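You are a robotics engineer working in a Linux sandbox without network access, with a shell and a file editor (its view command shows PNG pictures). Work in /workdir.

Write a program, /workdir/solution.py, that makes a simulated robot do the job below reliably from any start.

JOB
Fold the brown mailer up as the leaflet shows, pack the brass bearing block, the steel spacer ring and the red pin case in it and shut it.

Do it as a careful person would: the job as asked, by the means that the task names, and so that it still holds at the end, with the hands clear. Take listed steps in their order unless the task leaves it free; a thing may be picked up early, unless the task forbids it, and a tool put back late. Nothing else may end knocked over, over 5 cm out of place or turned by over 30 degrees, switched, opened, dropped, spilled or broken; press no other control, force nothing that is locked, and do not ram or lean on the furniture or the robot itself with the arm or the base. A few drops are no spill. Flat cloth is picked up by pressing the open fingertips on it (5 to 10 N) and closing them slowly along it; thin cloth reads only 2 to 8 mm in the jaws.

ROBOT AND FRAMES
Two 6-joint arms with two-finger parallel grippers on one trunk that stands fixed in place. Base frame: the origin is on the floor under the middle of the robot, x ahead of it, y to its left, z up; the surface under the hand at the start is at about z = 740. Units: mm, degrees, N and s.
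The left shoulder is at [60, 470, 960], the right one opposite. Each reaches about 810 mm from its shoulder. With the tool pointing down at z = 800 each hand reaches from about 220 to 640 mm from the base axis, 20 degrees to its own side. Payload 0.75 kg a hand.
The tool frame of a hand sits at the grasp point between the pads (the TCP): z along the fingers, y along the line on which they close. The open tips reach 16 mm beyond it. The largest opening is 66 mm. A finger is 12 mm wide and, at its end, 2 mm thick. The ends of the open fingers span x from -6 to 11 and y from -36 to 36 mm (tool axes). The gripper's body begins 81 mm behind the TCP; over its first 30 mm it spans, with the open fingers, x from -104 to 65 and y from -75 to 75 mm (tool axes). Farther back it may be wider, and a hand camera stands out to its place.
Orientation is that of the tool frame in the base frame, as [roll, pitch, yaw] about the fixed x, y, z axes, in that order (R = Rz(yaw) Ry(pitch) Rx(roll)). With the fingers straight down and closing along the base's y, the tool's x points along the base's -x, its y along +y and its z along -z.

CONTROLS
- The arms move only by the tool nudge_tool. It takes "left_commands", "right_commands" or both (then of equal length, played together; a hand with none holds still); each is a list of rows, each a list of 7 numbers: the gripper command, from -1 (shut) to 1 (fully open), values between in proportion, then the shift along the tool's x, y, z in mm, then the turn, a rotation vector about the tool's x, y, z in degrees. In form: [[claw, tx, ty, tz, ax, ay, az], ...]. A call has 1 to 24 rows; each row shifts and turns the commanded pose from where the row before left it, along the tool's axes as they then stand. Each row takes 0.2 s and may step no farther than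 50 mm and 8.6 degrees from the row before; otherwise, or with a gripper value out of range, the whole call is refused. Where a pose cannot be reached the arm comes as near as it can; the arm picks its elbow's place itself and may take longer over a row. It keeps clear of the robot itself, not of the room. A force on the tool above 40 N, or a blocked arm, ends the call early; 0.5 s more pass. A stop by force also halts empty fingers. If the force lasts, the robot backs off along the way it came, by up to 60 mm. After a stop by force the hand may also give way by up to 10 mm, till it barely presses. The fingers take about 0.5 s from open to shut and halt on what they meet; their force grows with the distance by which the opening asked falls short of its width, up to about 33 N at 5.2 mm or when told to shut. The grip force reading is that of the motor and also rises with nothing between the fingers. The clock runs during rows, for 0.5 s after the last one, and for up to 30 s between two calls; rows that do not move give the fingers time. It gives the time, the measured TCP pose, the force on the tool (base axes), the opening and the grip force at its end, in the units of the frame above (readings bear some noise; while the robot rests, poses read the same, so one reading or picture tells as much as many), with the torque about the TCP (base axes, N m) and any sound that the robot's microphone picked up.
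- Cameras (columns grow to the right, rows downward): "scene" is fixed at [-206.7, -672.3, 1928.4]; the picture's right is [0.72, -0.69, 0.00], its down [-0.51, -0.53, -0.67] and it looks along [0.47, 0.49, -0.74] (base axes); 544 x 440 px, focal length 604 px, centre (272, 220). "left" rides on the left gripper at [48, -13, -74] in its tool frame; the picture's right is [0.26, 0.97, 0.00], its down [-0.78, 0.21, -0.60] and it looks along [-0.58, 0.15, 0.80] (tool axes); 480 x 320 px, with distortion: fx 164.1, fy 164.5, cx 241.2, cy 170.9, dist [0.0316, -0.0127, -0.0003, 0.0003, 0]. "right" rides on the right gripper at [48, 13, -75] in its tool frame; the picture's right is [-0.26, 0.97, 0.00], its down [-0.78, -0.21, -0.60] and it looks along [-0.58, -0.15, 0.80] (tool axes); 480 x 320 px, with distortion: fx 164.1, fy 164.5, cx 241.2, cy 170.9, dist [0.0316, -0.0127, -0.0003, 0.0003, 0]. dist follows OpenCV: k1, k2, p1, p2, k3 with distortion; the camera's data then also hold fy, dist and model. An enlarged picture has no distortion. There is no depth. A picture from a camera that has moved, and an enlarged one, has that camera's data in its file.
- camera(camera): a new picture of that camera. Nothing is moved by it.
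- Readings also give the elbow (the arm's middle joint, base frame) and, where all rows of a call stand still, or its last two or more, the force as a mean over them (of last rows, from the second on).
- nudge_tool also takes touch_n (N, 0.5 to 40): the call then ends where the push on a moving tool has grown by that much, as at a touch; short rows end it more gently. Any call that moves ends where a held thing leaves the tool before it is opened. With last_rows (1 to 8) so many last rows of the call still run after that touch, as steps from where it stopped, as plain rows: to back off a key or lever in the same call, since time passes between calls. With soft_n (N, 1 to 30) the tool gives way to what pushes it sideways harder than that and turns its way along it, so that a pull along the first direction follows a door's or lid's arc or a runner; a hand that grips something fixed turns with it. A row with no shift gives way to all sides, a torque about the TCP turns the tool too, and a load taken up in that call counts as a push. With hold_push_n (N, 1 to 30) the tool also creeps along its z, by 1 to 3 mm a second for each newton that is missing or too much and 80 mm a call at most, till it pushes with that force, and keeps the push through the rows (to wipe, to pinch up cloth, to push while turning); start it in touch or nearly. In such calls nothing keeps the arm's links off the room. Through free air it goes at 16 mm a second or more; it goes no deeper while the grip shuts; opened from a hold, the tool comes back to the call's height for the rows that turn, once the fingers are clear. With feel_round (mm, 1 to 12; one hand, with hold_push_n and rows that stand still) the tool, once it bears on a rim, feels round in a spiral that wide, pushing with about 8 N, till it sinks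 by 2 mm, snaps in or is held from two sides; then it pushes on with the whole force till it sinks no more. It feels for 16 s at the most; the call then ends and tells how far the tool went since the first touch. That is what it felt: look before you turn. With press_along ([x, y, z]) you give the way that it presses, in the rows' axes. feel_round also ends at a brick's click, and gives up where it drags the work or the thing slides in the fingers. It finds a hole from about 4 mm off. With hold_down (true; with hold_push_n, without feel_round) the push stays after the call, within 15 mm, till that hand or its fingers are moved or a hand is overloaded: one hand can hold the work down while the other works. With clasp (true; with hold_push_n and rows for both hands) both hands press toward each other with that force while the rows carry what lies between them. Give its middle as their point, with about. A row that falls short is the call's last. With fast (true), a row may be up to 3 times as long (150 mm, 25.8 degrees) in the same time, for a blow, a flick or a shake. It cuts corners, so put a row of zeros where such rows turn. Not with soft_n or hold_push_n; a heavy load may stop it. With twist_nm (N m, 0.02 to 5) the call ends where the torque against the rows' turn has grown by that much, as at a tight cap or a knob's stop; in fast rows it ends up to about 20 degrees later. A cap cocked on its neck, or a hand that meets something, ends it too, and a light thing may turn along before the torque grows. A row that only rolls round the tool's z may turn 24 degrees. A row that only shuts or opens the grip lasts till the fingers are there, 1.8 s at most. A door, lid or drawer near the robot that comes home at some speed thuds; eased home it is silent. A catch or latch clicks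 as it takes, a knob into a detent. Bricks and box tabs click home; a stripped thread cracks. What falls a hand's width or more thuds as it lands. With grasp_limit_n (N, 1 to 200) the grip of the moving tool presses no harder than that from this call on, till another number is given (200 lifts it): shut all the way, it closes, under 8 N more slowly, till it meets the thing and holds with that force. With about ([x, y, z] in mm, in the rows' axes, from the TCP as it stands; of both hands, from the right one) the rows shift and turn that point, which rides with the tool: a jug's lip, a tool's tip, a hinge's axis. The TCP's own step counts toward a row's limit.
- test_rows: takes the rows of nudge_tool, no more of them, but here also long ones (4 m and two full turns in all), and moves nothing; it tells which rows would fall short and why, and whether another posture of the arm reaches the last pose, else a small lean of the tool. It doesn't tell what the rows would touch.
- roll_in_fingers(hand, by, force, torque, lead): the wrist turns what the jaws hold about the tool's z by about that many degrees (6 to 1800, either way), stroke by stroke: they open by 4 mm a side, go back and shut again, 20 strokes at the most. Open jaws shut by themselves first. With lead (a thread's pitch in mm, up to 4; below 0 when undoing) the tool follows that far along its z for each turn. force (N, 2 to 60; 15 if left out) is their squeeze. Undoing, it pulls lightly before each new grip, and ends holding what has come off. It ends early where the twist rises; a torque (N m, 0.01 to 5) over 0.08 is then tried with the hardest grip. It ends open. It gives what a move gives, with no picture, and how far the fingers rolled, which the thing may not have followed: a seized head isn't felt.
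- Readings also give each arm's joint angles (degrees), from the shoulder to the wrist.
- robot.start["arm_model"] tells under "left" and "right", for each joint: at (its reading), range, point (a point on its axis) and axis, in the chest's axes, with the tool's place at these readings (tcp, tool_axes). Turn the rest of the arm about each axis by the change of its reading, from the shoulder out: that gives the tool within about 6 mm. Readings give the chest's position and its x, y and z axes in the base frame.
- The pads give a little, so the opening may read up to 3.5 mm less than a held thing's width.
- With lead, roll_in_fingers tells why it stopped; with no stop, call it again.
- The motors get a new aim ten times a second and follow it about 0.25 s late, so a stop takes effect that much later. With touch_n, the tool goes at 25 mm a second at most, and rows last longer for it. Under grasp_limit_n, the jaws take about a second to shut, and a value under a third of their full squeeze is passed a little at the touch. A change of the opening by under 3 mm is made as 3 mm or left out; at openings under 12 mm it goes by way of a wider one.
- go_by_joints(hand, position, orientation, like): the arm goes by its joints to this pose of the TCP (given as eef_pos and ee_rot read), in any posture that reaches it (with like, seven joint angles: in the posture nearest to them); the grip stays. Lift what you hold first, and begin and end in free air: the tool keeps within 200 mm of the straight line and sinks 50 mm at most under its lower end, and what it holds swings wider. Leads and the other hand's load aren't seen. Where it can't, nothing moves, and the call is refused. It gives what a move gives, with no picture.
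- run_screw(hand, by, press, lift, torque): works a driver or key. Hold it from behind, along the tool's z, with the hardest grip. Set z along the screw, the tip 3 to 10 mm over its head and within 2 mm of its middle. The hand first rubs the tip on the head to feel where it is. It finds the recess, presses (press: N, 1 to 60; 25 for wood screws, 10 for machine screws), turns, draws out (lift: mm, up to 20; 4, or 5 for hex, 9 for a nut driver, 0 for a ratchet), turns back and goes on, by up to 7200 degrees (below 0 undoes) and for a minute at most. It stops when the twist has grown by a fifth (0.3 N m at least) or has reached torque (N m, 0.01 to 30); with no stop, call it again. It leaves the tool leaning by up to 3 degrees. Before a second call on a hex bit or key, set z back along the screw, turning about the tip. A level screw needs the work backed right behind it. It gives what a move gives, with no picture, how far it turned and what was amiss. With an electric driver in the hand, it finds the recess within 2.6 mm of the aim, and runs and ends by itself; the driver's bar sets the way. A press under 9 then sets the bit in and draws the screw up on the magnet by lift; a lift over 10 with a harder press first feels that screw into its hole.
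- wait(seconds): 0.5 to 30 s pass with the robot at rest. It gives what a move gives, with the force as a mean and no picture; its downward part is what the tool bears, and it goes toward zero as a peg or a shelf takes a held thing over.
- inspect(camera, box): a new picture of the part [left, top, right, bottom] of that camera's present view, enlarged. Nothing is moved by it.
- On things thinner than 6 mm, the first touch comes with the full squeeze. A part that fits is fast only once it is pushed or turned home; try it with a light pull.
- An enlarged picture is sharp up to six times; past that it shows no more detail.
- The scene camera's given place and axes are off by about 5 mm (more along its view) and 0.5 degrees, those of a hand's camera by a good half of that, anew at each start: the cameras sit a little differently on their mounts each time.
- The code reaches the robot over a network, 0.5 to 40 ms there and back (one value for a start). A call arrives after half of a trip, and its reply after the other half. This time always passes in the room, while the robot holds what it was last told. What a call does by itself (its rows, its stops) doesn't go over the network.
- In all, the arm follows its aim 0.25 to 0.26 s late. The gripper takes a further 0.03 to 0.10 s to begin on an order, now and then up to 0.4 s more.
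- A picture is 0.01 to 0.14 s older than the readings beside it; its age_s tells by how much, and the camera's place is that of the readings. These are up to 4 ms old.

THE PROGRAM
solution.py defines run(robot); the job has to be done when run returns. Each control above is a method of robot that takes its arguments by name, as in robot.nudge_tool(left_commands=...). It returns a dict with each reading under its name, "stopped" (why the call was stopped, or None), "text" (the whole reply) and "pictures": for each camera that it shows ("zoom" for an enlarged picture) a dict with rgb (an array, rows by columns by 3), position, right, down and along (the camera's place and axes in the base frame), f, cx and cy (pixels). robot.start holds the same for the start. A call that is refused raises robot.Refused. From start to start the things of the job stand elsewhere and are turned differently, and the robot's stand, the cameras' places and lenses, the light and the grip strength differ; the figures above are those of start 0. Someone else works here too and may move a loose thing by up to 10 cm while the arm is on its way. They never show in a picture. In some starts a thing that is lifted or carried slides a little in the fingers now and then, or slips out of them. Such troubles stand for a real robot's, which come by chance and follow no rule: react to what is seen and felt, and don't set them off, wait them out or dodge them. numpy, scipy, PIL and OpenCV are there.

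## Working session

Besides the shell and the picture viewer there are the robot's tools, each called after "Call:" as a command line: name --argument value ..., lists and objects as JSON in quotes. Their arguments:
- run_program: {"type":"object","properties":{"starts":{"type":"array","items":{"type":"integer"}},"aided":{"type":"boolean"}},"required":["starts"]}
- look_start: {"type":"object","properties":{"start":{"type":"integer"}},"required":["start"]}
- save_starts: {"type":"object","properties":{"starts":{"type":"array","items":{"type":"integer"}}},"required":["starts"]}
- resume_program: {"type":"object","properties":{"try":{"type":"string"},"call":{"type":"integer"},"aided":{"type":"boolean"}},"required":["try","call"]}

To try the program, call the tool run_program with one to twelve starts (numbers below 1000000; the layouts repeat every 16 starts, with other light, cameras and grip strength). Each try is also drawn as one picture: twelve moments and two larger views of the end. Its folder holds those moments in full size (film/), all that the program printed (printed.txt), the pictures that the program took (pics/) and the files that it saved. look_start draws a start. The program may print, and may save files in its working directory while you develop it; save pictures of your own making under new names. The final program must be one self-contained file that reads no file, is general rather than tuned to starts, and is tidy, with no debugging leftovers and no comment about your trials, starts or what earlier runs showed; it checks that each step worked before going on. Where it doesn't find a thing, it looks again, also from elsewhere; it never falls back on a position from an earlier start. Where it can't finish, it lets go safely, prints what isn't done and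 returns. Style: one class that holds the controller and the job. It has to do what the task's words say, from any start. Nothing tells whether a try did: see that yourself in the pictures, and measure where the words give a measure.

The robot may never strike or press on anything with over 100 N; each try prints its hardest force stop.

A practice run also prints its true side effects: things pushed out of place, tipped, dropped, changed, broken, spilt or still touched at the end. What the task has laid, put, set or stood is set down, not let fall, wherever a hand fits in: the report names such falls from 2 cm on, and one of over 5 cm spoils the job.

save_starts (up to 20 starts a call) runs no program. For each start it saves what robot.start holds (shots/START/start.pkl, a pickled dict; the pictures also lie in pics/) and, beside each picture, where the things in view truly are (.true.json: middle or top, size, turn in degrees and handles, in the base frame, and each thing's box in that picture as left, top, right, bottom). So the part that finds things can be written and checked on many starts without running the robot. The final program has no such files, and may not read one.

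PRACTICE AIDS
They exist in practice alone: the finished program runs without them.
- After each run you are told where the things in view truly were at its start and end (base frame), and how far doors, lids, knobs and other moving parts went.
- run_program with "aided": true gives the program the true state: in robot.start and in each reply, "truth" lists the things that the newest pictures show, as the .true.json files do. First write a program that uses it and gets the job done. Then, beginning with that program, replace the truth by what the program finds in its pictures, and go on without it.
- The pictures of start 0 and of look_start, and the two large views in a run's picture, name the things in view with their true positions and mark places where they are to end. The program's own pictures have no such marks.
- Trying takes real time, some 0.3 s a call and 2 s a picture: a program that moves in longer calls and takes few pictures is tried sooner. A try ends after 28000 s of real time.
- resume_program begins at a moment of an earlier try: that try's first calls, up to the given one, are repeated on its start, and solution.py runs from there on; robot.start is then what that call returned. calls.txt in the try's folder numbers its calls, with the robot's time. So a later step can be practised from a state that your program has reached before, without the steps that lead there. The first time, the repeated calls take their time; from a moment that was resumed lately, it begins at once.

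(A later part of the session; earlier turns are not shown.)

```bash
cd /workdir && cat src/a_head.py src/b_arm.py
```

```text
"""Fold a roll-end mailer, pack three parts in it and shut it, with two soft arms."""
import itertools
import re

import cv2
import numpy as np
from scipy.ndimage import map_coordinates
from scipy.optimize import least_squares
from scipy.spatial.transform import Rotation

TABLE = 740.0
CARD = 2.9
HANDS = ("left", "right")
SIDE = {"left": 1, "right": -1}
OTHER = {"left": "right", "right": "left"}
X, Y, Z = np.eye(3)

RING, BLOCK, CASE = "steel spacer ring", "brass bearing block", "red pin case"
ITEMS = {RING: (50, 50, 16), BLOCK: (70, 34, 16), CASE: (92, 18, 18)}
PLACES = {RING: (-22, 7), CASE: (5, 54), BLOCK: (5, -45)}  # on the mailer's floor
LEAN = 16  # of the hand, away from the lid, when it packs an item
ATTEMPTS = 3  # at each step
HOVER = 55  # height from which a hand looks at an item

# Arm. Poses are those of the middle of the shut fingertips, which lies at TIP in the tool frame.
TIP = np.array([2.5, 0.0, 16.0])
JOINTS = [0, 1, 3, 4, 5, 6]
STIFFNESS = np.array([60, 200, 220, 30, 50, 10])  # N m per radian
SAG = np.array([0, 0.16, 0.21, 0.58, 0.41, 0.3]) / 100  # degrees per mm of the hand's lever
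ELBOW_SAG = 0.19 / 100
FRICTION = np.array([0.29, 0.37, 0.25, 0.25, 0.2, 0.38])  # degrees
LOAD_FRICTION = np.array([0, 0.37, 0.51, 0.17, 0, 0])  # share of the sag
# Outline (x, |y|) of the open fingertips for the finger far from and near to the hand's camera.
FINGER_ENDS = ([(-9.0, 37.7), (-2.7, 33.3), (7.6, 33.3), (5.7, 41.5)],
               [(-9.0, 35.5), (-2.5, 33.2), (7.8, 33.7), (5.0, 41.5)])


def make_panels():
    """The blank in the mailer's frame (x to the lid, y to the left): parent, hinge point, axis, outline."""
    def strip(x0, x1, y0, y1):
        return [(x0, y0), (x1, y0), (x1, y1), (x0, y1)]

    ear = [(69.5, 105), (69.5, 164), (73, 167.3), (122, 167.3), (135, 142), (137, 105)]
    wing = [(142, 97.3), (144, 112), (152, 127), (168, 144), (196, 161), (240, 161), (262, 97.3)]
    tuck = [(268.8, 92.5), (318, 92.5), (331, 87), (336, 74)]
    panels = {"floor": (None, None, None, strip(-66.5, 66.5, -108.3, 108.3)),
              "front": ("floor", -66.5 * X, Y, strip(-139.8, -66.5, -105.5, 105.5)),
              "back": ("floor", 66.5 * X, -Y, strip(66.5, 139.8, -105.5, 105.5)),
              "lid": ("back", 139.8 * X, -Y, strip(139.8, 268.8, -97.5, 97.5)),
              "tuck": ("lid", 268.8 * X, -Y, tuck + [(x, -y) for x, y in tuck[::-1]])}
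    for hand, s in SIDE.items():
        for name, parent, hinge, outline in (
                ("front ear", "front", 104.8, [(-x, y) for x, y in ear]),
                ("back ear", "back", 104.8, ear),
                ("wing", "lid", 97.3, wing),
                ("outer", "floor", 108.3, strip(-68, 68, 108.3, 181.3)),
                ("top", hand + " outer", 181.3, strip(-64, 64, 181.3, 188.1)),
                ("inner", hand + " top", 188.1, [(-64, 188.1), (64, 188.1), (61, 260), (-61, 260)])):
            panels[f"{hand} {name}"] = (parent, s * hinge * Y, s * X, [(x, s * y) for x, y in outline])
    return panels


PANELS = make_panels()
HINGES = list(PANELS)[1:]
PLACE = ("x", "y", "yaw")


def sin(degrees):
    return np.sin(np.radians(degrees))


def cos(degrees):
    return np.cos(np.radians(degrees))


def unit(v):
    return np.asarray(v, float) / np.linalg.norm(v, axis=-1, keepdims=True)


def way(azimuth, elevation, side=1):
    """A direction, with the azimuth counted from x toward one side."""
    return np.array([cos(elevation) * cos(azimuth), side * cos(elevation) * sin(azimuth), sin(elevation)])


def frame(rotation=np.eye(3), origin=(0, 0, 0)):
    pose = np.eye(4)
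    pose[:3, :3], pose[:3, 3] = rotation, origin
    return pose


def rotation(vector):
    """Matrix of a rotation vector in degrees."""
    return cv2.Rodrigues(np.radians(np.asarray(vector, float)))[0]


def rotation_vector(matrix):
    return Rotation.from_matrix(matrix[:3, :3]).as_rotvec(degrees=True)


def turn(axis, degrees, point=np.zeros(3)):
    """The motion that turns about an axis through a point."""
    matrix = rotation(np.multiply(axis, degrees))
    return frame(matrix, point - matrix @ point)


def nudge(six):
    return frame(rotation(six[3:]), six[:3])


def carry(pose, points):
    return np.asarray(points, float) @ pose[:3, :3].T + pose[:3, 3]


def blend(a, b, share):
    return frame(a[:3, :3] @ rotation(share * rotation_vector(a[:3, :3].T @ b[:3, :3])),
                 a[:3, 3] + share * (b[:3, 3] - a[:3, 3]))


def folded(panel, *angles):
    """The motion that a panel of the flat blank undergoes when the hinges up to it are bent by these angles."""
    if not angles:
        return np.eye(4)
    parent, point, axis, _ = PANELS[panel]
    return folded(parent, *angles[:-1]) @ turn(axis, angles[-1], point + CARD / 2 * Z)


def along_outline(corners, spacing, closed=True):
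    """Points spread along a polygon in the plane z = 0, and its direction at each."""
    corners = np.c_[np.array(corners, float), np.zeros(len(corners))]
    points, ways = [], []
    for a, b in list(zip(corners, np.roll(corners, -1, 0)))[:None if closed else -1]:
        count = max(1, round(np.linalg.norm(b - a) / spacing))
        points += [a + (b - a) * k / count for k in range(count)]
        ways += [unit(b - a)] * count
    return np.array(points), np.array(ways)


class Trouble(Exception):
    """A step did not work."""


class Packer:
    def __init__(self, robot):
        self.robot = robot
        self.now = robot.start
        chest = frame(np.array(self.now["chest axes"]).T, self.now["chest position"])
        self.arm = {}
        for hand in HANDS:
            model = self.now["arm_model"][hand]
            tool = frame(Rotation.from_matrix(np.array(model["tool_axes"]).T).as_matrix(), model["tcp"])
            self.arm[hand] = {"zero": np.array(model["at"])[JOINTS], "range": np.array(model["range"])[JOINTS],
                              "points": carry(chest, np.array(model["point"])[JOINTS]), "tool": chest @ tool,
                              "axes": unit(np.array(model["axis"])[JOINTS]) @ chest[:3, :3].T}
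        self.offset = {hand: np.zeros(6) for hand in HANDS}  # true less read joint angles
        self.tip = {hand: TIP.copy() for hand in HANDS}
        self.mount = {camera: np.zeros(6) for camera in HANDS + ("scene",)}  # errors of the cameras' places
        self.overview = robot.start["pictures"]["scene"]
        self.clicks = 0
        self.adrift = set()  # hands whose commanded pose is in doubt after a stop
        self.load = None  # the item being carried
        self.items = {}  # x, y and yaw of each
        self.cast = dict.fromkeys(self.mount, np.array([4.3, 4.45, 4.6]))  # the table's colour in each camera, as logarithms
        self.grip = {hand: self.now[hand + "_grip_width"] for hand in HANDS}
        self.goal, self.aim, self.sent, self.play, self.trim, self.push, self.strain = ({} for _ in range(7))
        for hand in HANDS:
            self.accept(hand)
        self.shape = dict.fromkeys([*PLACE, *HINGES], 0.0)
        rims = [along_outline(panel[3], 6) for panel in PANELS.values()]
        self.rim = np.vstack([points for points, _ in rims])
        self.rim_way = np.vstack([ways for _, ways in rims])
        self.rim_panel = np.concatenate([np.full(len(points), k) for k, (points, _) in enumerate(rims)])

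    # ------------------------------------------------------------------ arms

    def chain(self, hand, angles):
        """The tool's frame and the joints' axes and points at these joint angles."""
        arm, pose, axes, points = self.arm[hand], np.eye(4), [], []
        for axis, point, angle in zip(arm["axes"], arm["points"], angles - arm["zero"]):
            axes.append(pose[:3, :3] @ axis)
            points.append(carry(pose, point))
            pose = pose @ turn(axis, angle, point)
        return pose @ arm["tool"], np.array(axes), np.array(points)

    def solve(self, hand, pose, angles):
        """True joint angles near the given ones that put the fingertips at a pose, and the miss in mm."""
        for _ in range(40):
            tool, axes, points = self.chain(hand, angles)
            tip = carry(tool, self.tip[hand])
            miss = np.r_[pose[:3, 3] - tip, 3 * rotation_vector(pose[:3, :3] @ tool[:3, :3].T)]
            if np.linalg.norm(miss) < 0.05:
                break
            slopes = np.r_[np.radians(np.cross(axes, tip - points)).T, 3 * axes.T]
            damping = 0.01 + 0.1 * min(30, np.linalg.norm(miss))
            step = np.linalg.solve(slopes.T @ slopes + damping * np.eye(6), slopes.T @ miss)
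            angles = np.clip(angles + step * min(1, 15 / np.abs(step).max()), *self.arm[hand]["range"].T)
        return angles, np.linalg.norm(miss)

    def read_angles(self, hand):
        return np.array(self.now[hand + "_joint angles"])[JOINTS]

    def where(self, hand):
        """The fingertips' measured pose."""
        return self.chain(hand, self.read_angles(hand) + self.offset[hand])[0] @ frame(origin=self.tip[hand])

    def accept(self, hand):
        """Take the pose where the hand has come to rest as its command."""
        self.goal[hand] = self.read_angles(hand) + self.offset[hand]
        self.aim[hand] = self.where(hand)
        self.sent[hand] = self.chain(hand, self.read_angles(hand))[0]
        self.play[hand], self.trim[hand], self.strain[hand] = np.zeros((3, 6))
        self.push[hand] = np.zeros(3)

    def command(self, hand, angles, push=np.zeros(3)):
        """Joint angles to ask for, so that the soft arm reaches these and exerts a force there."""
        tool, axes, points = self.chain(hand, angles)
        strain = np.degrees(np.cross(axes, carry(tool, self.tip[hand]) - points) @ push / 1000 / STIFFNESS)
        step = angles + strain - self.goal[hand] - self.strain[hand]
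        self.goal[hand], self.strain[hand], self.push[hand] = angles, strain, push
        self.play[hand] = np.clip(self.play[hand] + step / 0.25, -1, 1)
        self.trim[hand] *= np.exp(-np.abs(step) / 12)
        sag = SAG * (axes * np.cross(Z, carry(tool, -110 * Z) - points)).sum(1)
        sag[1] += ELBOW_SAG * axes[1] @ np.cross(Z, points[2] - points[1])
        drag = (FRICTION + LOAD_FRICTION * np.abs(sag)) * self.play[hand]
        return angles + strain - self.offset[hand] - sag + drag + self.trim[hand]

    def call(self, control, **arguments):
        reply = getattr(self.robot, control)(**arguments)
        if "left_eef_pos" in reply:
            self.now = reply
        self.clicks += str(reply.get("heard")).count("click")
        return reply

    def posture(self, hand, pose):
        """The joint angles with the least twisted wrist that give a pose."""
        heading = np.degrees(np.arctan2(abs(pose[1, 3] - self.arm[hand]["points"][0, 1]), pose[0, 3]))
        found = [self.solve(hand, pose, np.array([heading, 20, 100, twist, 55, roll]))
                 for twist in (0, 70) for roll in (-110, 0, 110)]
        found = [angles for angles, miss in found if miss < 1]
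        if not found:
            raise Trouble(f"the {hand} arm does not reach {pose[:3, 3].round()}")
        return min(found, key=lambda q: abs(q[3]) + 0.3 * abs(q[5]) + 500 * (q[4] < 0))

    def travel(self, poses, grips=None, **options):
        """Go straight through free air, turning the hands the way round that their joints allow."""
        paths = {}
        for hand, pose in poses.items():
            start, end = self.goal[hand], self.posture(hand, pose)
            paths[hand] = [frame(self.chain(hand, start + share * (end - start))[0][:3, :3], blend(self.aim[hand], pose, share)[:3, 3])
                           for share in (1 / 3, 2 / 3)] + [pose]
        self.move(paths, grips, mm=42, degrees=7.8, **options)

    def swing(self, hand, pose):
        """Go through free air by the joints."""
        angles = self.posture(hand, pose)
        asked = self.command(hand, angles)
        self.aim[hand], self.sent[hand] = pose, self.chain(hand, asked)[0]
        self.adrift.discard(hand)
        reply = self.call("go_by_joints", hand=hand, position=self.sent[hand][:3, 3].tolist(),
                          orientation=Rotation.from_matrix(self.sent[hand][:3, :3]).as_euler("xyz", True).tolist(),
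                          like=np.insert(asked, 2, 0).tolist())
        if reply["stopped"]:
            self.halted()
            raise Trouble(f"the {hand} arm was stopped: {reply['stopped']}")

    def move(self, paths, grips=None, pushes=None, mm=32, degrees=6.5, rest=0, **options):
        """Lead the fingertips straight through poses, given by hand, at so many mm and degrees a row.

        grips gives the opening in mm (one, or one for each pose), pushes the force at each pose
        (mailer's axes, else none), and rest a number of still rows at the end.
        """
        grips = grips or {}
        self.grip.update({hand: grip for hand, grip in grips.items() if np.isscalar(grip)})
        paths = {hand: np.reshape(path, (-1, 4, 4)) for hand, path in ({hand: self.aim[hand] for hand in grips} | paths).items()}
        legs = max(map(len, paths.values()))
        loads = {hand: np.c_[np.broadcast_to((pushes or {}).get(hand, 0), (legs, 3)) @ self.box[:3, :3].T,
                             np.broadcast_to(grips.get(hand, self.grip[hand]), legs)] for hand in paths}
        steps = [{hand: (self.aim[hand], np.r_[self.push[hand], self.grip[hand]]) for hand in paths}]
        for leg in range(legs):
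            ends = {hand: (*steps[-1][hand], path[min(leg, len(path) - 1)], loads[hand][leg]) for hand, path in paths.items()}
            count = 1 + int(max(max(np.linalg.norm((b - a)[:3, 3]) / mm, np.linalg.norm((g - f)[:3]) / 4,
                                    np.linalg.norm(rotation_vector(a[:3, :3].T @ b[:3, :3])) / degrees)
                                for a, f, b, g in ends.values()) - 1e-6)
            steps += [{hand: (blend(a, b, share), f + share * (g - f)) for hand, (a, f, b, g) in ends.items()}
                      for share in np.linspace(0, 1, count + 1)[1:]]
        self.perform(steps[1:] + steps[-1:] * rest, options)

    def perform(self, steps, options):
        """Send steps to the robot, and take them up again where card that gives way in the jaws has stopped it."""
        stumbles = 0
        while steps:
            rows, owners = {hand: [] for hand in steps[0]}, []
            for k, step in enumerate(steps):
                if len(owners) > 21:
                    break
                for hand, part in self.rows_for(step).items():
                    rows[hand] += part
                owners += [k] * len(part)
            for first in range(0, len(owners), 24):
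                reply = self.call("nudge_tool", **{h + "_commands": rows[h][first:first + 24] for h in rows}, **options)
                self.note_shortfall(reply)
                stop = reply["stopped"]
                if stop:
                    break
            if not stop:
                steps = steps[owners[-1] + 1:]
                continue
            idle = {hand: (self.aim[hand], np.r_[self.push[hand], self.grip[hand]]) for hand in HANDS}
            self.halted()
            row, stumbles = re.search(r"row (\d+)", stop), stumbles + 1
            if stumbles > 2 or self.load or not row or "held thing" not in stop:
                raise Trouble(f"a move was stopped: {stop}")
            steps = [idle | step for step in steps[owners[first + int(row[1]) - 1]:]]

    def halted(self):
        """After a stop, both arms' commands are their measured poses."""
        for hand in HANDS:
            self.accept(hand)
        self.adrift.update(HANDS)

    def note_shortfall(self, reply):
        """Mind the hands that, by a reply, could not quite take a pose."""
        for key in reply:
            if "out of reach" in key:
                hand = key.split()[0]
                self.adrift.add(hand)
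                if any(float(mm) > 15 for mm in re.findall(r"short by ([\d.]+) mm", str(reply[key]))):
                    self.accept(hand)
                    raise Trouble(f"the {hand} arm fell short of its aim")

    def rows_for(self, step):
        """The rows that bring each hand to a pose, with a force and an opening."""
        targets, rows = {}, {hand: [] for hand in step}
        for hand, (self.aim[hand], (*push, self.grip[hand])) in step.items():
            angles, miss = self.solve(hand, self.aim[hand], self.goal[hand])
            self.note_miss(hand, miss)
            targets[hand] = self.chain(hand, self.command(hand, angles, np.array(push)))[0]
        shifts = [np.linalg.inv(self.sent[hand]) @ targets[hand] for hand in step]
        parts = 1 + int(max(max(np.linalg.norm(s[:3, 3]) / 49, np.linalg.norm(rotation_vector(s)) / 8.5) for s in shifts))
        for hand, target in targets.items():
            for part in range(parts, 0, -1):
                pose = blend(self.sent[hand], target, 1 / part)
                shift = np.linalg.inv(self.sent[hand]) @ pose
                self.sent[hand] = pose
                claw = float(np.clip(self.grip[hand] / 33 - 1, -1, 1))
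                rows[hand].append([claw, *shift[:3, 3].tolist(), *rotation_vector(shift).tolist()])
        return rows

    def note_miss(self, hand, miss):
        pass

    def settle(self, *hands, within=1.0):
        """In free air, work off what the hands still lag behind their aims."""
        for _ in range(3):
            late = [h for h in hands if np.linalg.norm((self.where(h) - self.aim[h])[:3, 3]) > within]
            if not late:
                return
            for hand in late:
                lag = self.goal[hand] - self.offset[hand] - self.read_angles(hand)
                lag[np.abs(lag) < 0.07] = 0
                self.trim[hand] += np.where(lag * self.play[hand] > 0, np.clip(lag, -1.5, 1.5), 0.4 * lag)
                self.play[hand] = np.where(lag != 0, np.sign(lag), self.play[hand])
            self.move({hand: self.aim[hand] for hand in late})

    def shifted(self, hand, way):
        """The hand's aim, shifted along the mailer's axes."""
        return frame(origin=self.box[:3, :3] @ np.asarray(way, float)) @ self.aim[hand]

    def pose(self, hand, point, azimuth, elevation, roll, within=None):
        """A fingertip pose in the mailer's frame (or within another), with y counted toward the hand's own side.

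        Azimuth and elevation point from the fingertips to the wrist. At roll 0 the hand's camera is
        underneath, at 90 it is on the side toward which the azimuth grows.
        """
        s = SIDE[hand]
        z = -way(azimuth, elevation, s)
        x = cos(roll) * way(azimuth, elevation - 90, s) + sin(roll) * way(azimuth + 90, 0, s)
        return (self.box if within is None else within) @ frame(np.c_[x, np.cross(z, x), z], np.multiply(point, (1, s, 1)))

    @property
    def box(self):
        return self.base_of(self.shape)

    @staticmethod
    def base_of(shape):
        return frame(rotation(shape["yaw"] * Z), (shape["x"], shape["y"], TABLE))
```

```bash
cd /workdir && cat src/c_see.py
```

```text
    # ---------------------------------------------------------------- vision

    def view(self, camera, zoom_on=None, half=300):
        """Take a picture, free of distortion; of the scene, enlarged round a point if one is given."""
        if zoom_on is None:
            shot = self.call("camera", camera=camera)["pictures"][camera]
        else:
            whole = self.overview
            ray = np.asarray(zoom_on) - whole["position"]
            scale = whole["f"] / (ray @ whole["along"])
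            middle = np.array([whole["cx"] + scale * ray @ whole["right"], whole["cy"] + scale * ray @ whole["down"]])
            size = np.array(whole["rgb"].shape[1::-1], float)
            span = size / 2 * min(1, 2 * half * scale / size[1])
            middle = np.clip(middle, span, size - span)
            shot = self.call("inspect", camera=camera, box=[*(middle - span), *(middle + span)])["pictures"]["zoom"]
        return self.develop(camera, shot)

    def develop(self, camera, shot):
        """Work out a picture's colours against the table's: its warmth is 0 on the table and 1 on the card."""
        lens = np.array([[shot["f"], 0, shot["cx"] - 0.5], [0, shot.get("fy") or shot["f"], shot["cy"] - 0.5], [0, 0, 1]])
        rgb = np.asarray(shot["rgb"], np.uint8)
        if shot.get("dist") is not None:
            rgb = cv2.undistort(rgb, lens, np.array(shot["dist"], float))
        light = np.log(cv2.GaussianBlur(rgb.astype(np.float32), (0, 0), 0.7) + 6)
        lit = light.max(2) > np.log(40)
        bluish = light[lit & ((light - self.cast[camera]) @ (1, 0, -1) < 0.17)]
        if len(bluish) > 0.05 * lit.size:
            self.cast[camera] = np.median(bluish - bluish[:, 1:2], 0) + np.median(bluish[:, 1])
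        red, green, blue = np.moveaxis(light - self.cast[camera], 2, 0)
        warmth = (red - blue) / 0.8
        card = lit & (warmth > 0.77) & (warmth < 1.45)
        return {"camera": camera, "rgb": rgb, "lens": lens, "light": light, "warmth": warmth, "green": green - (red + blue) / 2,
                "shine": green, "vote": card.astype(np.float32) - (lit & (warmth < 0.22)),
                "given": frame(np.array([shot["right"], shot["down"], shot["along"]]).T, shot["position"]),
                "angles": self.read_angles(camera) if camera in HANDS else None}

    def eye(self, view, offset=None, mount=None):
        """The true place of a picture's camera."""
        camera = view["camera"]
        pose = view["given"] @ nudge(self.mount[camera] if mount is None else mount)
        if camera in HANDS:
            true = view["angles"] + (self.offset[camera] if offset is None else offset)
            pose = self.chain(camera, true)[0] @ np.linalg.inv(self.chain(camera, view["angles"])[0]) @ pose
        return pose

    @staticmethod
    def project(view, eye, points):
        """Pixels and depths of points."""
        local = (points - eye[:3, 3]) @ eye[:3, :3] @ view["lens"].T
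        return local[..., :2] / np.maximum(local[..., 2:], 1), local[..., 2]

    def panel_frames(self, shape):
        frames = {"floor": self.base_of(shape) @ frame(origin=CARD / 2 * Z)}
        for name in HINGES:
            parent, point, axis, _ = PANELS[name]
            frames[name] = frames[parent] @ turn(axis, shape[name], point)
        return frames

    def edges(self, shape):
        """The rims of both faces of all panels, and the rims' directions, in the base frame."""
        frames = np.array(list(self.panel_frames(shape).values()))[self.rim_panel, :3]
        middle = np.einsum("nij,nj->ni", frames[..., :3], self.rim) + frames[..., 3]
        face = frames[..., 2] * (CARD / 2 - 0.2)
        return np.stack([middle + face, middle - face]), np.einsum("nij,nj->ni", frames[..., :3], self.rim_way)

    def silhouette(self, view, eye, rims):
        pixels, depth = self.project(view, eye, rims)
        mask = np.zeros(view["vote"].shape, np.uint8)
        pixels = np.round(pixels * 8).astype(np.int32)
        for k in range(len(PANELS)):
            seen = pixels[(depth > 20) & (self.rim_panel == k)]
            if len(seen) > 2:
                cv2.fillConvexPoly(mask, cv2.convexHull(seen), 1, cv2.LINE_8, 3)
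        return mask

    def overlap(self, views, eyes, shape):
        """How well the mailer's silhouettes cover the card's colour and spare the table's."""
        rims = self.edges(shape)[0]
        return sum(float(view["vote"].ravel() @ self.silhouette(view, eye, rims).ravel()) for view, eye in zip(views, eyes))

    @staticmethod
    def climb(score, x, steps, rounds=4):
        """Raise a score by steps along each coordinate, halving them from round to round."""
        x, best = np.array(x, float), score(x)
        for level in range(rounds):
            for _ in range(8):
                before = best
                for k in np.flatnonzero(steps):
                    for sign in (1, -1):
                        trial = x.copy()
                        trial[k] += sign * steps[k] / 2 ** level
                        value = score(trial)
                        if value > best:
                            x, best = trial, value
                            break
                if best == before:
                    break
        return x

    @staticmethod
    def find_steps(image, pixels, normals, width, inner, outer):
        """Where the image falls, from over inner to under outer, along normals near the pixels."""
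        taps = np.arange(-width - 3, width + 3.01, 0.5)
        spots = pixels[:, None] + normals[:, None] * taps[:, None]
        values = map_coordinates(image, [spots[..., 1], spots[..., 0]], order=1, cval=np.nan)
        fall = np.nan_to_num(values[:, 4:-8] - values[:, 8:-4])
        fall *= (values[:, :-12] > inner) & (values[:, 12:] < outer)
        peak, rows = np.clip(fall.argmax(1), 1, fall.shape[1] - 2), np.arange(len(pixels))
        a, b, c = fall[rows, peak - 1], fall[rows, peak], fall[rows, peak + 1]
        shift = taps[6 + peak] + np.clip(0.25 * (a - c) / np.minimum(a - 2 * b + c, -1e-6), -0.3, 0.3) * (a * c > 0)
        return (b > 0.2) & (b >= np.maximum(a, c)), pixels + normals * shift[:, None]

    def match(self, view, eye, shape, width):
        """Pair points of the mailer's silhouette with the card's edges in a picture."""
        rims, ways = self.edges(shape)
        mask = self.silhouette(view, eye, rims)
        pixels, depth = self.project(view, eye, rims)
        tangent = self.project(view, eye, rims[0] + ways)[0] - pixels[0]
        normals = unit(tangent[:, ::-1] * (1, -1) + 1e-9)
        inside = [map_coordinates(mask, (pixels.mean(0) + reach * normals).T[::-1], order=0, cval=2)
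                  for sign in (1, -1) for reach in [sign * (2 + np.abs(((pixels[0] - pixels[1]) * normals).sum(1, keepdims=True)) / 2)]]
        index = np.flatnonzero((inside[0] + inside[1] == 1) & (depth.min(0) > 30))
        normals = normals[index] * np.where(inside[0][index], -1, 1)[:, None]
        face = (((pixels[1] - pixels[0])[index] * normals).sum(1) > 0).astype(int)
        found, spots = self.find_steps(view["warmth"], pixels[face, index], normals, width, 0.72, 0.3)
        return face[found], index[found], spots[found], normals[found]

    def refine(self, views, build, x, mean, spread, widths):
        """Fit the numbers x, from which build makes the cameras' places and the mailer's shape, to the edges.

        Gives the numbers, their standard deviations and the count of edge points that fit.
        """
        for width in widths:
            eyes, shape = build(x)
            pairs = [self.match(view, eye, shape, width) for view, eye in zip(views, eyes)]

            def misses(x):
                eyes, shape = build(x)
                rims = self.edges(shape)[0]
                return np.concatenate([((self.project(view, eye, rims[face, index])[0] - spots) * normals).sum(1)
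                                       for view, eye, (face, index, spots, normals) in zip(views, eyes, pairs)])

            for _ in range(3):
                miss = misses(x)
                slopes = np.array([misses(x + step) - miss for step in np.eye(len(x)) * 0.02]).T / 0.02
                weight = 0.5 / (1 + (miss / (width / 3.5)) ** 2) ** 2
                normal = slopes.T * weight @ slopes + np.diag(spread ** -2.0)
                x = x - np.linalg.solve(normal, slopes.T @ (weight * miss) + (x - mean) / spread ** 2)
        return x, np.sqrt(np.diag(np.linalg.inv(normal))), int((np.abs(miss) < 1).sum())

    def plan(self, view, image, low, high, cell, height):
        """A map of what an image of a view shows in a level plane, and the cells' places."""
        grid = np.stack(np.meshgrid(*(np.arange(a, b, cell) for a, b in zip(low, high)), indexing="ij"), -1)
        pixels, depth = self.project(view, self.eye(view), np.dstack([grid, np.full(grid.shape[:2], TABLE + height)]))
        pixels[depth < 20] = -9
        return cv2.remap(image.astype(np.float32), pixels.astype(np.float32), None, cv2.INTER_LINEAR), grid

    def search_blank(self, view):
        """Where the flat blank lies in a picture of the whole table."""
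        cell, reach = 4, 360
        plan, grid = self.plan(view, view["vote"], (-300, -900), (1200, 900), cell, 0)
        best = (0, None)
        for yaw in range(-180, 180, 4):
            stencil = np.zeros((2 * reach // cell,) * 2, np.uint8)
            for *_, outline in PANELS.values():
                corners = (np.array(outline) @ rotation(yaw * Z)[:2, :2].T + reach) / cell
                cv2.fillConvexPoly(stencil, np.round(corners[:, ::-1] * 8).astype(np.int32), 1, cv2.LINE_8, 3)
            _, score, _, (j, i) = cv2.minMaxLoc(cv2.matchTemplate(plan, stencil.astype(np.float32), cv2.TM_CCORR))
            if score > max(best[0], 0.4 * stencil.sum()):
                best = (score, dict(zip(PLACE, [*(grid[i, j] + float(reach)), float(yaw)])))
        return best[1]

    @staticmethod
    def item_votes(view, name):
        """1 where a picture shows an item's colour, -1 where it shows table or card."""
        warmth, green, shine = view["warmth"], view["green"], view["shine"]
        own = {BLOCK: (green > 0.16) & (warmth > 1.15), CASE: green < -0.13,
               RING: (np.abs(warmth - 0.37) < 0.13) & (np.abs(green) < 0.06) & (shine > -0.6)}[name]
        return np.where(own & (shine > -1.5), 1, -np.abs(view["vote"]))

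    def search_item(self, view, name):
        """How well an item's shape and colour match a picture at best, from 0 to 1, and where."""
        length, width, height = ITEMS[name]
        cell, reach = 2.5, 60
        plan, grid = self.plan(view, self.item_votes(view, name), (100, -630), (900, 630), cell, height)
        cells = np.stack(np.meshgrid(*[np.arange(-reach, reach + 1, cell)] * 2, indexing="ij"), -1)
        best = (0, None)
        for yaw in (0,) if name == RING else range(0, 180, 10):
            along, across = np.abs(cells @ rotation(yaw * Z)[:2, :2]).transpose(2, 0, 1)
            radius = np.hypot(along, across)
            out = radius - width / 2 if name == RING else np.maximum(along - length / 2, across - width / 2)
            hole = radius < {RING: 13, BLOCK: 8, CASE: 0}[name]
            parts = [(out < -1) & ~hole, (out > 3) & (out < 13)] + [radius < 8] * (name == RING)
            body, band, *bore = (cv2.matchTemplate(plan, np.float32(part / part.sum()), cv2.TM_CCORR) for part in parts)
            _, score, _, (j, i) = cv2.minMaxLoc(np.min([2 * body, (body - band) / 2, -2 * band] + [0.8 - hollow for hollow in bore], 0))
            if score > best[0]:
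                best = (score, np.array([*(grid[i, j] + reach), yaw]))
        return best

    def fit_item(self, view, name, place):
        """Shift and turn an item till its silhouette covers its colour in a picture."""
        length, width, height = ITEMS[name]
        if name == RING:
            corners = [width / 2 * way(azimuth, 0) + height * Z for azimuth in range(0, 360, 15)]
        else:
            cut = 7 * (name == BLOCK)
            corners = [(sx * x, sy * y, z) for x, y in ((length / 2, width / 2 - cut), (length / 2 - cut, width / 2))
                       for sx in (1, -1) for sy in (1, -1) for z in (0, height)]
        votes, eye = self.item_votes(view, name), self.eye(view)

        def score(place):
            pixels = self.project(view, eye, carry(frame(rotation(place[2] * Z), (*place[:2], TABLE)), corners))[0]
            mask = np.zeros(votes.shape, np.uint8)
            cv2.fillConvexPoly(mask, cv2.convexHull(np.round(pixels * 8).astype(np.int32)), 1, cv2.LINE_8, 3)
            return votes[mask > 0].sum()

        return self.climb(score, place, (3, 3, 4 * (name != RING)), 3)

    def spot(self, name, *views):
        """Update an item's place from the picture that shows it best; tells whether any does."""
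        score, place, view = max(((*self.search_item(view, name), view) for view in views), key=lambda found: found[0])
        if score > 0.45:
            self.items[name] = self.fit_item(view, name, place)
        return score > 0.45

    def misfit(self, view, eye, shape):
        """The share of the mailer's pixels in a picture that speak against a shape."""
        mask = self.silhouette(view, eye, self.edges(shape)[0])
        inside, near = cv2.erode(mask, np.ones((5, 5))) > 0, cv2.dilate(mask, np.ones((41, 41))) > cv2.dilate(mask, np.ones((5, 5)))
        return ((view["vote"][inside] < 0).sum() + (view["vote"][near] > 0).sum()) / (1 + (view["vote"][inside] > 0).sum())

    def search_mailer(self, views):
        """Find the mailer roughly, in the shape it is taken to have, after it has been moved."""
        eyes = [self.eye(view) for view in views]

        def score(place):
            return self.overlap(views, eyes, self.shape | dict(zip(PLACE, place)))

        last = np.array([self.shape[name] for name in PLACE])
        grid = itertools.product(range(-160, 161, 40), range(-200, 201, 40), range(-60, 61, 15))
        best = sorted((last + shift for shift in grid), key=score)[-3:]
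        self.shape.update(zip(PLACE, max((self.climb(score, place, (20, 20, 8), 3) for place in best), key=score).tolist()))

    def fit_mailer(self, views, **spreads):
        """Update the mailer's place and the named hinges from pictures, the scene's first; tells whether they fit."""
        spreads = {"x": 12, "y": 12, "yaw": 4} | spreads
        names, eyes = list(spreads), [self.eye(view) for view in views]
        mean, spread = np.array([self.shape[name] for name in names], float), np.array(list(spreads.values()), float)

        def build(x):
            return eyes, self.shape | dict(zip(names, x))

        def score(x):
            return self.overlap(views, *build(x)) - 8 * (((x - mean) / spread) ** 2).sum()

        x = self.climb(score, mean, np.r_[spread[:3], 0 * spread[3:]], 1)
        for k in range(3, len(x)):
            x = max([x] + [np.r_[x[:k], angle, x[k + 1:]] for angle in range(0, 100, 14)], key=score)
        x = self.climb(score, x, np.where(spread > 3, np.minimum(spread, 12), 0), 3)
        surprising = np.abs(x - mean) > 3 * spread
        x, self.doubt, count = self.refine(views, build, x, np.where(surprising, x, mean), spread, (7, 4, 2.5))
        self.shape.update(zip(names, x.tolist()))
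        return count > 40 and self.misfit(views[0], eyes[0], self.shape) < 0.2

    def calibrate(self, views):
        """Find the joints' offsets and the cameras' errors from pictures of the flat blank."""
        def build(x, views=views):
            offset, mount = dict(zip(HANDS, x[3:15].reshape(2, 6))), dict(zip(self.mount, x[15:].reshape(3, 6)))
            return ([self.eye(view, offset.get(view["camera"]), mount[view["camera"]]) for view in views],
                    self.shape | dict(zip(PLACE, x)))

        spread = np.array([50, 50, 10] + [1, 0.5, 0.5, 2.5, 2, 4] * 2 + [4, 4, 4, 0.4, 0.4, 0.4] * 2 + [5, 5, 9, 0.5, 0.5, 0.5])
        mean = np.r_[self.shape["x"], self.shape["y"], self.shape["yaw"], np.zeros(30)]
        x = mean
        for k, hand in enumerate(HANDS):
            own, steps = [view for view in views if view["camera"] == hand], np.zeros(33)
            steps[3 + 6 * k:9 + 6 * k], steps[15 + 6 * k:18 + 6 * k] = (1, 0, 0.5, 3, 2, 4), 5
            x = self.climb(lambda x: self.overlap(own, *build(x, own)) - 50 * (((x - mean) / spread) ** 2).sum(), x, steps, 2)
        x, _, count = self.refine(views, build, x, mean, spread, (14, 9, 5, 3, 2))
        if count < 60 * len(views):
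            raise Trouble("the blank's outline does not fit the pictures")
        self.offset, self.mount = dict(zip(HANDS, x[3:15].reshape(2, 6))), dict(zip(self.mount, x[15:].reshape(3, 6)))
        self.shape.update(zip(PLACE, x.tolist()))
        for hand in HANDS:
            self.tip[hand] = TIP + self.find_fingertips([view for view in views if view["camera"] == hand])
            self.goal[hand] = self.read_angles(hand) + self.offset[hand]
            self.aim[hand] = self.where(hand)

    def find_fingertips(self, views):
        """How far the open fingertips lie off their nominal place, as their hand's camera sees them."""
        view, hand = views[0], views[0]["camera"]
        dark = -np.max([view["light"].max(2) for view in views], 0)
        eye = np.linalg.inv(self.chain(hand, view["angles"] + self.offset[hand])[0]) @ self.eye(view)
        points, outward = [], []
        for sign, outline in zip((SIDE[hand], -SIDE[hand]), FINGER_ENDS):
            rim, ways = along_outline(outline, 1, closed=False)
            points.append(rim * (1, sign, 1) + TIP[2] * Z)
            outward.append(np.cross(ways, Z) * (1, sign, 1))
        points, outward, shift = np.vstack(points), np.vstack(outward), self.mount[hand][:3] @ eye[:3, :3].T / 2
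        for width in (12, 7, 4, 2):
            pixels = self.project(view, eye, points + shift)[0]
            tangent = self.project(view, eye, points + shift + np.cross(Z, outward))[0] - pixels
            normals = unit(tangent[:, ::-1] * (1, -1))
            normals *= np.sign((normals * (self.project(view, eye, points + shift + outward)[0] - pixels)).sum(1))[:, None]
            found, spots = self.find_steps(dark, pixels, normals, width, -np.log(60), -np.log(60))
            shift = least_squares(lambda s: np.r_[((self.project(view, eye, points + s)[0] - spots) * normals).sum(1)[found], s / 2],
                                  shift, loss="soft_l1", f_scale=0.5).x
        return shift
```

```bash
cd /workdir && sed -n 1,260p src/d_job.py
```

```text
    # ------------------------------------------------------- basic handlings

    def standby(self, hand):
        """The pose, beside and above the mailer, from which a hand's camera looks at it."""
        centre = frame(origin=(np.clip(self.shape["x"], 310, 430), np.clip(self.shape["y"], -70, 70), TABLE))
        return self.pose(hand, (20, 280, 200), 90, 60, 0, centre)

    def reach(self, poses, grip):
        """Go to poses by way of the standby places, where the hands have room to turn."""
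        places = {hand: self.standby(hand)[:3, 3] for hand in poses}
        self.move({hand: frame(self.aim[hand][:3, :3], place) for hand, place in places.items()}, mm=42)
        for hand in self.adrift & set(poses):
            self.swing(hand, self.standby(hand))
        self.travel({hand: frame(poses[hand][:3, :3], place) for hand, place in places.items()}, dict.fromkeys(poses, grip))
        self.move(poses, mm=42)

    def retire(self, *hands):
        self.reach({hand: self.standby(hand) for hand in hands}, 66)

    def mailer_views(self, *hands):
        return [self.view("scene", carry(self.box, (60, 0, 30)))] + [self.view(hand) for hand in hands]

    def look(self, **spreads):
        """Stand back and measure the mailer's place and the named hinges; search for it if it is not where it was."""
        self.retire(*HANDS)
        expected = dict(self.shape)
        if self.fit_mailer(self.mailer_views(*HANDS), **spreads):
            return
        self.shape = expected
        self.search_mailer(self.overlook())
        self.retire(*HANDS)
        if not self.fit_mailer(self.mailer_views(*HANDS), **(self.free_hinges() | spreads)):
            raise Trouble("the mailer does not look as it should")

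    def free_hinges(self):
        """The spreads of all hinges that may have moved."""
        return {name: 8 for name in HINGES if name in ("front", "back", "lid") or 5 < self.shape[name] < 85}

    def glance(self, *hands, **spreads):
        """Measure the mailer from where the hands are."""
        if not self.fit_mailer(self.mailer_views(*hands), **spreads):
            raise Trouble("the mailer is not where it should be")

    def overlook(self):
        """Take both hands up to the table's sides; gives pictures of the whole table."""
        for hand in HANDS:
            self.swing(hand, self.pose(hand, (320, 480, 1020), 90, 90, 90, np.eye(4)))
        return self.table_views()

    def table_views(self):
        return [self.view("scene", (480, 300 * s, TABLE)) for s in (1, -1)] + [self.view(hand) for hand in HANDS]

    def survey(self):
        """Find the flat blank, use it to gauge the arms and the cameras, and find the items."""
        table = self.overlook()
        found = self.search_blank(self.view("scene"))
        if not found:
            raise Trouble("the blank is not to be seen")
        self.shape.update(found)
        views = [self.view("scene", carry(self.box, (80, 0, 0)), 310)]
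        self.fit_mailer(views)
        centre = frame(origin=(max(self.shape["x"], 290), self.shape["y"], TABLE))
        for stance in (((70, 210, 170), 90, 81, 90), ((160, 150, 120), 60, 39, 110), ((30, 210, 110), 90, 39, 90),
                       ((90, 170, 130), 90, 57, 0), ((70, 150, 140), 153, 64, -106)):
            self.move({hand: self.pose(hand, *stance, centre) for hand in HANDS}, rest=1)
            views += [self.view(hand) for hand in HANDS]
        self.calibrate(views)
        for name in ITEMS:
            if not self.spot(name, *table):
                self.find(name)

    def require(self, hinge, low, high=180):
        if not low <= self.shape[hinge] <= high:
            raise Trouble(f"the {hinge} panel stands at {self.shape[hinge]:.0f} degrees")

    def resting(self, hand, pose, height):
        """A pose shifted up or down till the fingertips' lowest corner is at a height over the table."""
        half = self.grip[hand] / 2 + 1.5
        lowest = carry(pose, [(x, y, 0) for x in (-5, 5) for y in (-half, half)])[:, 2].min()
        return frame(origin=(TABLE + height - lowest) * Z) @ pose

    def lower_tip(self, hand, *stance, opening=66):
        """The pose with the lower finger's tip at a point."""
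        pose = self.pose(hand, *stance)
        return pose @ frame(origin=(opening / 2 + 1) * np.sign(pose[2, 1]) * Y)

    def hold(self, hand, x, y, elevation, force=10, above=40, height=CARD, azimuth=90):
        """Press the mailer down with the shut fingertips, from the hand's own side."""
        self.grip[hand] = 0
        pose = self.pose(hand, (x, y, 0), azimuth, elevation, 90)
        self.reach({hand: self.resting(hand, pose, height + above)}, 0)
        self.move({hand: self.resting(hand, pose, height + 8)})
        self.move({hand: self.resting(hand, pose, height - 0.5)}, mm=5)
        for _ in range(4):
            spot = frame(origin=(self.where(hand) - self.aim[hand])[2, 3] * Z) @ self.aim[hand]
            self.move({hand: spot}, pushes={hand: -force * Z})
            if (spot - self.where(hand))[2, 3] < 0.15 * force:
                break

    def pry(self, hand, hinge, azimuth, radius, angle, force, roll, above=60):
        """Break the crease of a flap that lies flat: press a pad on its edge and lift it by friction."""
        def at(reach, angle, height=0):
            return self.lower_tip(hand, hinge + reach * way(azimuth, angle) + height * Z, azimuth, 78, roll)

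        def inward(angle):
            return -way(azimuth, angle, SIDE[hand])

        def press(path, forces, mm):
            against = [bearing - 0.7 * np.multiply(force, (1, 1, 0)) for force in forces]
            self.move({hand: path, holder: self.aim[holder]}, pushes={hand: forces, holder: against}, mm=mm)

        holder = OTHER[hand]
        bearing = self.push[holder][2] * Z
        self.reach({hand: at(radius + 16, 0, above)}, 66)
        self.move({hand: at(radius + 13, 0, 7)})
        self.settle(hand, within=2)
        press([at(radius + 13, 0, -1), at(radius - 2, 0, -1), at(radius - 2, 0)],
              [-3 * Z, -2 * Z + 4 * inward(0), -Z + force * inward(0)], 3.5)
        self.show('edge', *HANDS)
        angles = np.linspace(0, angle, 6)[1:]
        press([at(radius - 2, a) for a in angles], [1.5 * Z + force * inward(a) for a in angles], 4)
        self.show('pried', *HANDS)
        press([at(radius, angle), at(radius + 20, angle - 4)], np.zeros((2, 3)), 32)

    def let_go(self, *hands, height=60):
        self.move({hand: [self.aim[hand], self.shifted(hand, height * Z)] for hand in hands})

    def withdraw(self, hand, distance):
        """Ease off, and draw a hand back along its fingers."""
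        self.move({hand: [self.aim[hand], self.shifted(hand, 9 * Z), self.shifted(hand, 9 * Z) @ frame(origin=-distance * Z)]})

    def in_notch(self, hand, along, across, height):
        """The pose of shut fingertips between back ear and wing: upright, but for a lean that the arm's reach needs."""
        pose = self.pose(hand, (along, across, 0), 90, 90, 90)
        inward = (self.arm[hand]["points"][0] - pose[:3, 3]) * (1, 1, 0)
        lean = np.clip((np.linalg.norm(inward) - 535) / 3.3, 0, 50)
        return self.resting(hand, turn(np.cross(Z, unit(inward)), lean, pose[:3, 3]) @ pose, height)

    def slide(self, x, y, yaw):
        """Slide the flat blank to a place, caged by fingertips that wipe over the table."""
        def poses(along, across, heights):
            return {hand: self.in_notch(hand, along, across, height) for hand, height in zip(HANDS, np.broadcast_to(heights, 2))}

        self.grip = dict.fromkeys(HANDS, 0)
        self.travel(poses(148.5, 139, 60))
        self.move(poses(148.5, 139, 9))
        self.settle(*HANDS, within=1.5)
        self.move(poses(147, 133, -2.5), mm=4)
        table = np.array([(self.where(hand) - self.aim[hand])[2, 3] for hand in HANDS]) - 2.5
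        self.move(poses(147, 133, table))
        self.adrift.update(HANDS)
        self.move(poses(143, 118, table), mm=4, hold_push_n=1.5)
        start = np.array([self.shape[name] for name in PLACE])
        shift = (x, y, yaw) - start
        shift += np.clip(shift, (0, -9, -1.5), (0, 9, 1.5))  # for the play in the notches
        for share in (1 / 3, 2 / 3, 1):
            self.shape.update(zip(PLACE, (start + share * shift).tolist()))
            self.move(poses(143, 118, table), mm=6, degrees=2, hold_push_n=1.5)
        self.show('slid', *HANDS)
        self.move({hand: [poses(145, 127, 6)[hand], poses(146, 132, 70)[hand]] for hand in HANDS})

    # ------------------------------------------------------------------- job

    def on_lid(self, hand, angle, y=80):
        """The pose in which a hand pinches the lid across its wing, with the back wall at an angle."""
        return self.pose(hand, (214, y, CARD / 2), 80, 0, -90, self.box @ folded("back", angle))

    def pinch_lid(self, hand):
        self.reach({hand: self.on_lid(hand, self.shape["back"], 200)}, 50)
        self.move({hand: self.on_lid(hand, self.shape["back"])}, mm=24)
        self.move({}, {hand: 0}, rest=5, grasp_limit_n=15)

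    def lift_back(self):
        """Get a finger under the left wing, lift lid and back wall by it, and take hold of the lid."""
        def under(y, z, elevation, angle=0):
            return self.box @ folded("back", angle) @ np.linalg.inv(self.box) @ self.lower_tip("left", (218, y, z), 90, elevation, -90)

        if self.shape["left wing"] < 7:
            self.hold("right", 215, 5, 60, force=12, above=70)
            self.glance("left")
            self.pry("left", np.array([218, 97.3, 0]), 90, 63.7, 33, 7.5, 90)
            self.let_go(*HANDS, height=40)
        self.hold("right", -10, 87, 44, above=30)
        self.travel({"left": under(185, 90, 50)}, {"left": 66})
        self.move({"left": under(185, 40, 38)})
        self.glance("left", **{"left wing": 8})
        self.require("left wing", 5)
        self.move({"left": [under(172, 6, 38), under(155, 4.5, 38), under(124, 4.5, 38)]}, mm=8)
        self.move({"left": [under(120, -1, 34, 8), under(105, -1, 25, 16), under(90, -1, 15, 28)]}, mm=12)
        self.show('28', *HANDS)
        self.move({"left": [under(80, -1, 8, 40)] + [self.on_lid("left", angle) for angle in (65, 85, 103)]})
        self.move({}, {"left": 0}, rest=5, grasp_limit_n=15)
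        self.show('pinch', *HANDS)
        self.move({"left": [self.on_lid("left", angle) for angle in (90, 76)]})
        self.withdraw("right", 130)

    def raise_back(self):
        """Stand the back wall up, draw the mailer out by it, and bend it right over, so that it stays up."""
        if self.shape["back"] < 35:
            self.lift_back()
        else:
            self.pinch_lid("left")
        self.shape.update(x=462, y=15, yaw=6)
        self.move({"left": self.on_lid("left", 76)}, mm=16)
        self.move({"left": [self.on_lid("left", angle) for angle in (85, 100, 115, 130, 147)]})
        self.show('147', 'left')
        self.call("wait", seconds=7)
        self.move({"left": [self.on_lid("left", angle) for angle in (130, 115, 100, 82)]})
        self.release("left", 50, self.on_lid("left", 82, 200))
        self.shape.update(back=80, y=10, yaw=3)
        self.look(back=8, lid=5)
        self.require("back", 66)

    def raise_front(self):
        """Tip the floor up by the lid to get a finger under the front wall, and bend that right over, so that it stays up."""
        def at(x, z, elevation):
            return self.lower_tip("left", (x, 22, z), 180, elevation, -90, opening=opening)

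        def on_arc(angle, radius, elevation):
            x, _, z = carry(folded("front", angle), (-66.5 - radius, 0, -2))
            return at(x, z, elevation)

        def sweep(*angles):
            self.move({"left": [on_arc(angle, 54, min(62, 44 + angle / 7)) for angle in angles]}, mm=9,
                      pushes={"left": [angle / 50 * way(0, 90 - angle) for angle in angles]})

        def tipped(angle):
            return self.box @ folded("back", -angle) @ np.linalg.inv(self.box) @ level

        flat = self.shape["front"] < 20
        opening = 66 if flat else 0
        self.pinch_lid("right")
        self.shape.update(x=458, y=-15, yaw=-11)
        self.move({"right": self.on_lid("right", self.shape["back"])}, mm=12, degrees=3)
        self.reach({"left": at(-152, 60, 60)}, opening)
        self.glance("left")
        level = self.aim["right"]
        if flat:
            self.move({"right": [tipped(angle) for angle in (8, 16, 23)]}, mm=12)
            self.peek('scene'); self.show('tipped', *HANDS)
            self.move({"left": [at(-150, 5, 58), at(-126, 4.5, 54)]}, mm=12)
            self.move({"right": [tipped(angle) for angle in (16, 8, 5)]}, mm=12)
        self.release("right", 50, self.aim["right"] @ frame(origin=-120 * Z))
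        if flat:
            self.hold("right", -25, 77, 44)
            self.glance("left", front=8)
            self.require("front", 4.5)
            self.move({"left": [on_arc(angle, 56, 50) for angle in (8, 22, 42, 22)]}, mm=9)
            self.peek('scene'); self.show('broken', *HANDS)
            self.let_go("right", height=30)
        self.hold("right", 28, 91, 44, force=11)
        self.glance("left", front=8)
        sweep(*[angle for angle in (25, 50, 80, 110, 132) if angle > self.shape["front"] - 25])
        self.show('132', *HANDS)
        self.shape["front"] = 122
        self.glance("left")
        sweep(140, 152)
        self.peek('scene'); self.show('152', *HANDS)
        self.call("wait", seconds=16)
        self.peek('scene'); self.show('held', *HANDS)
```

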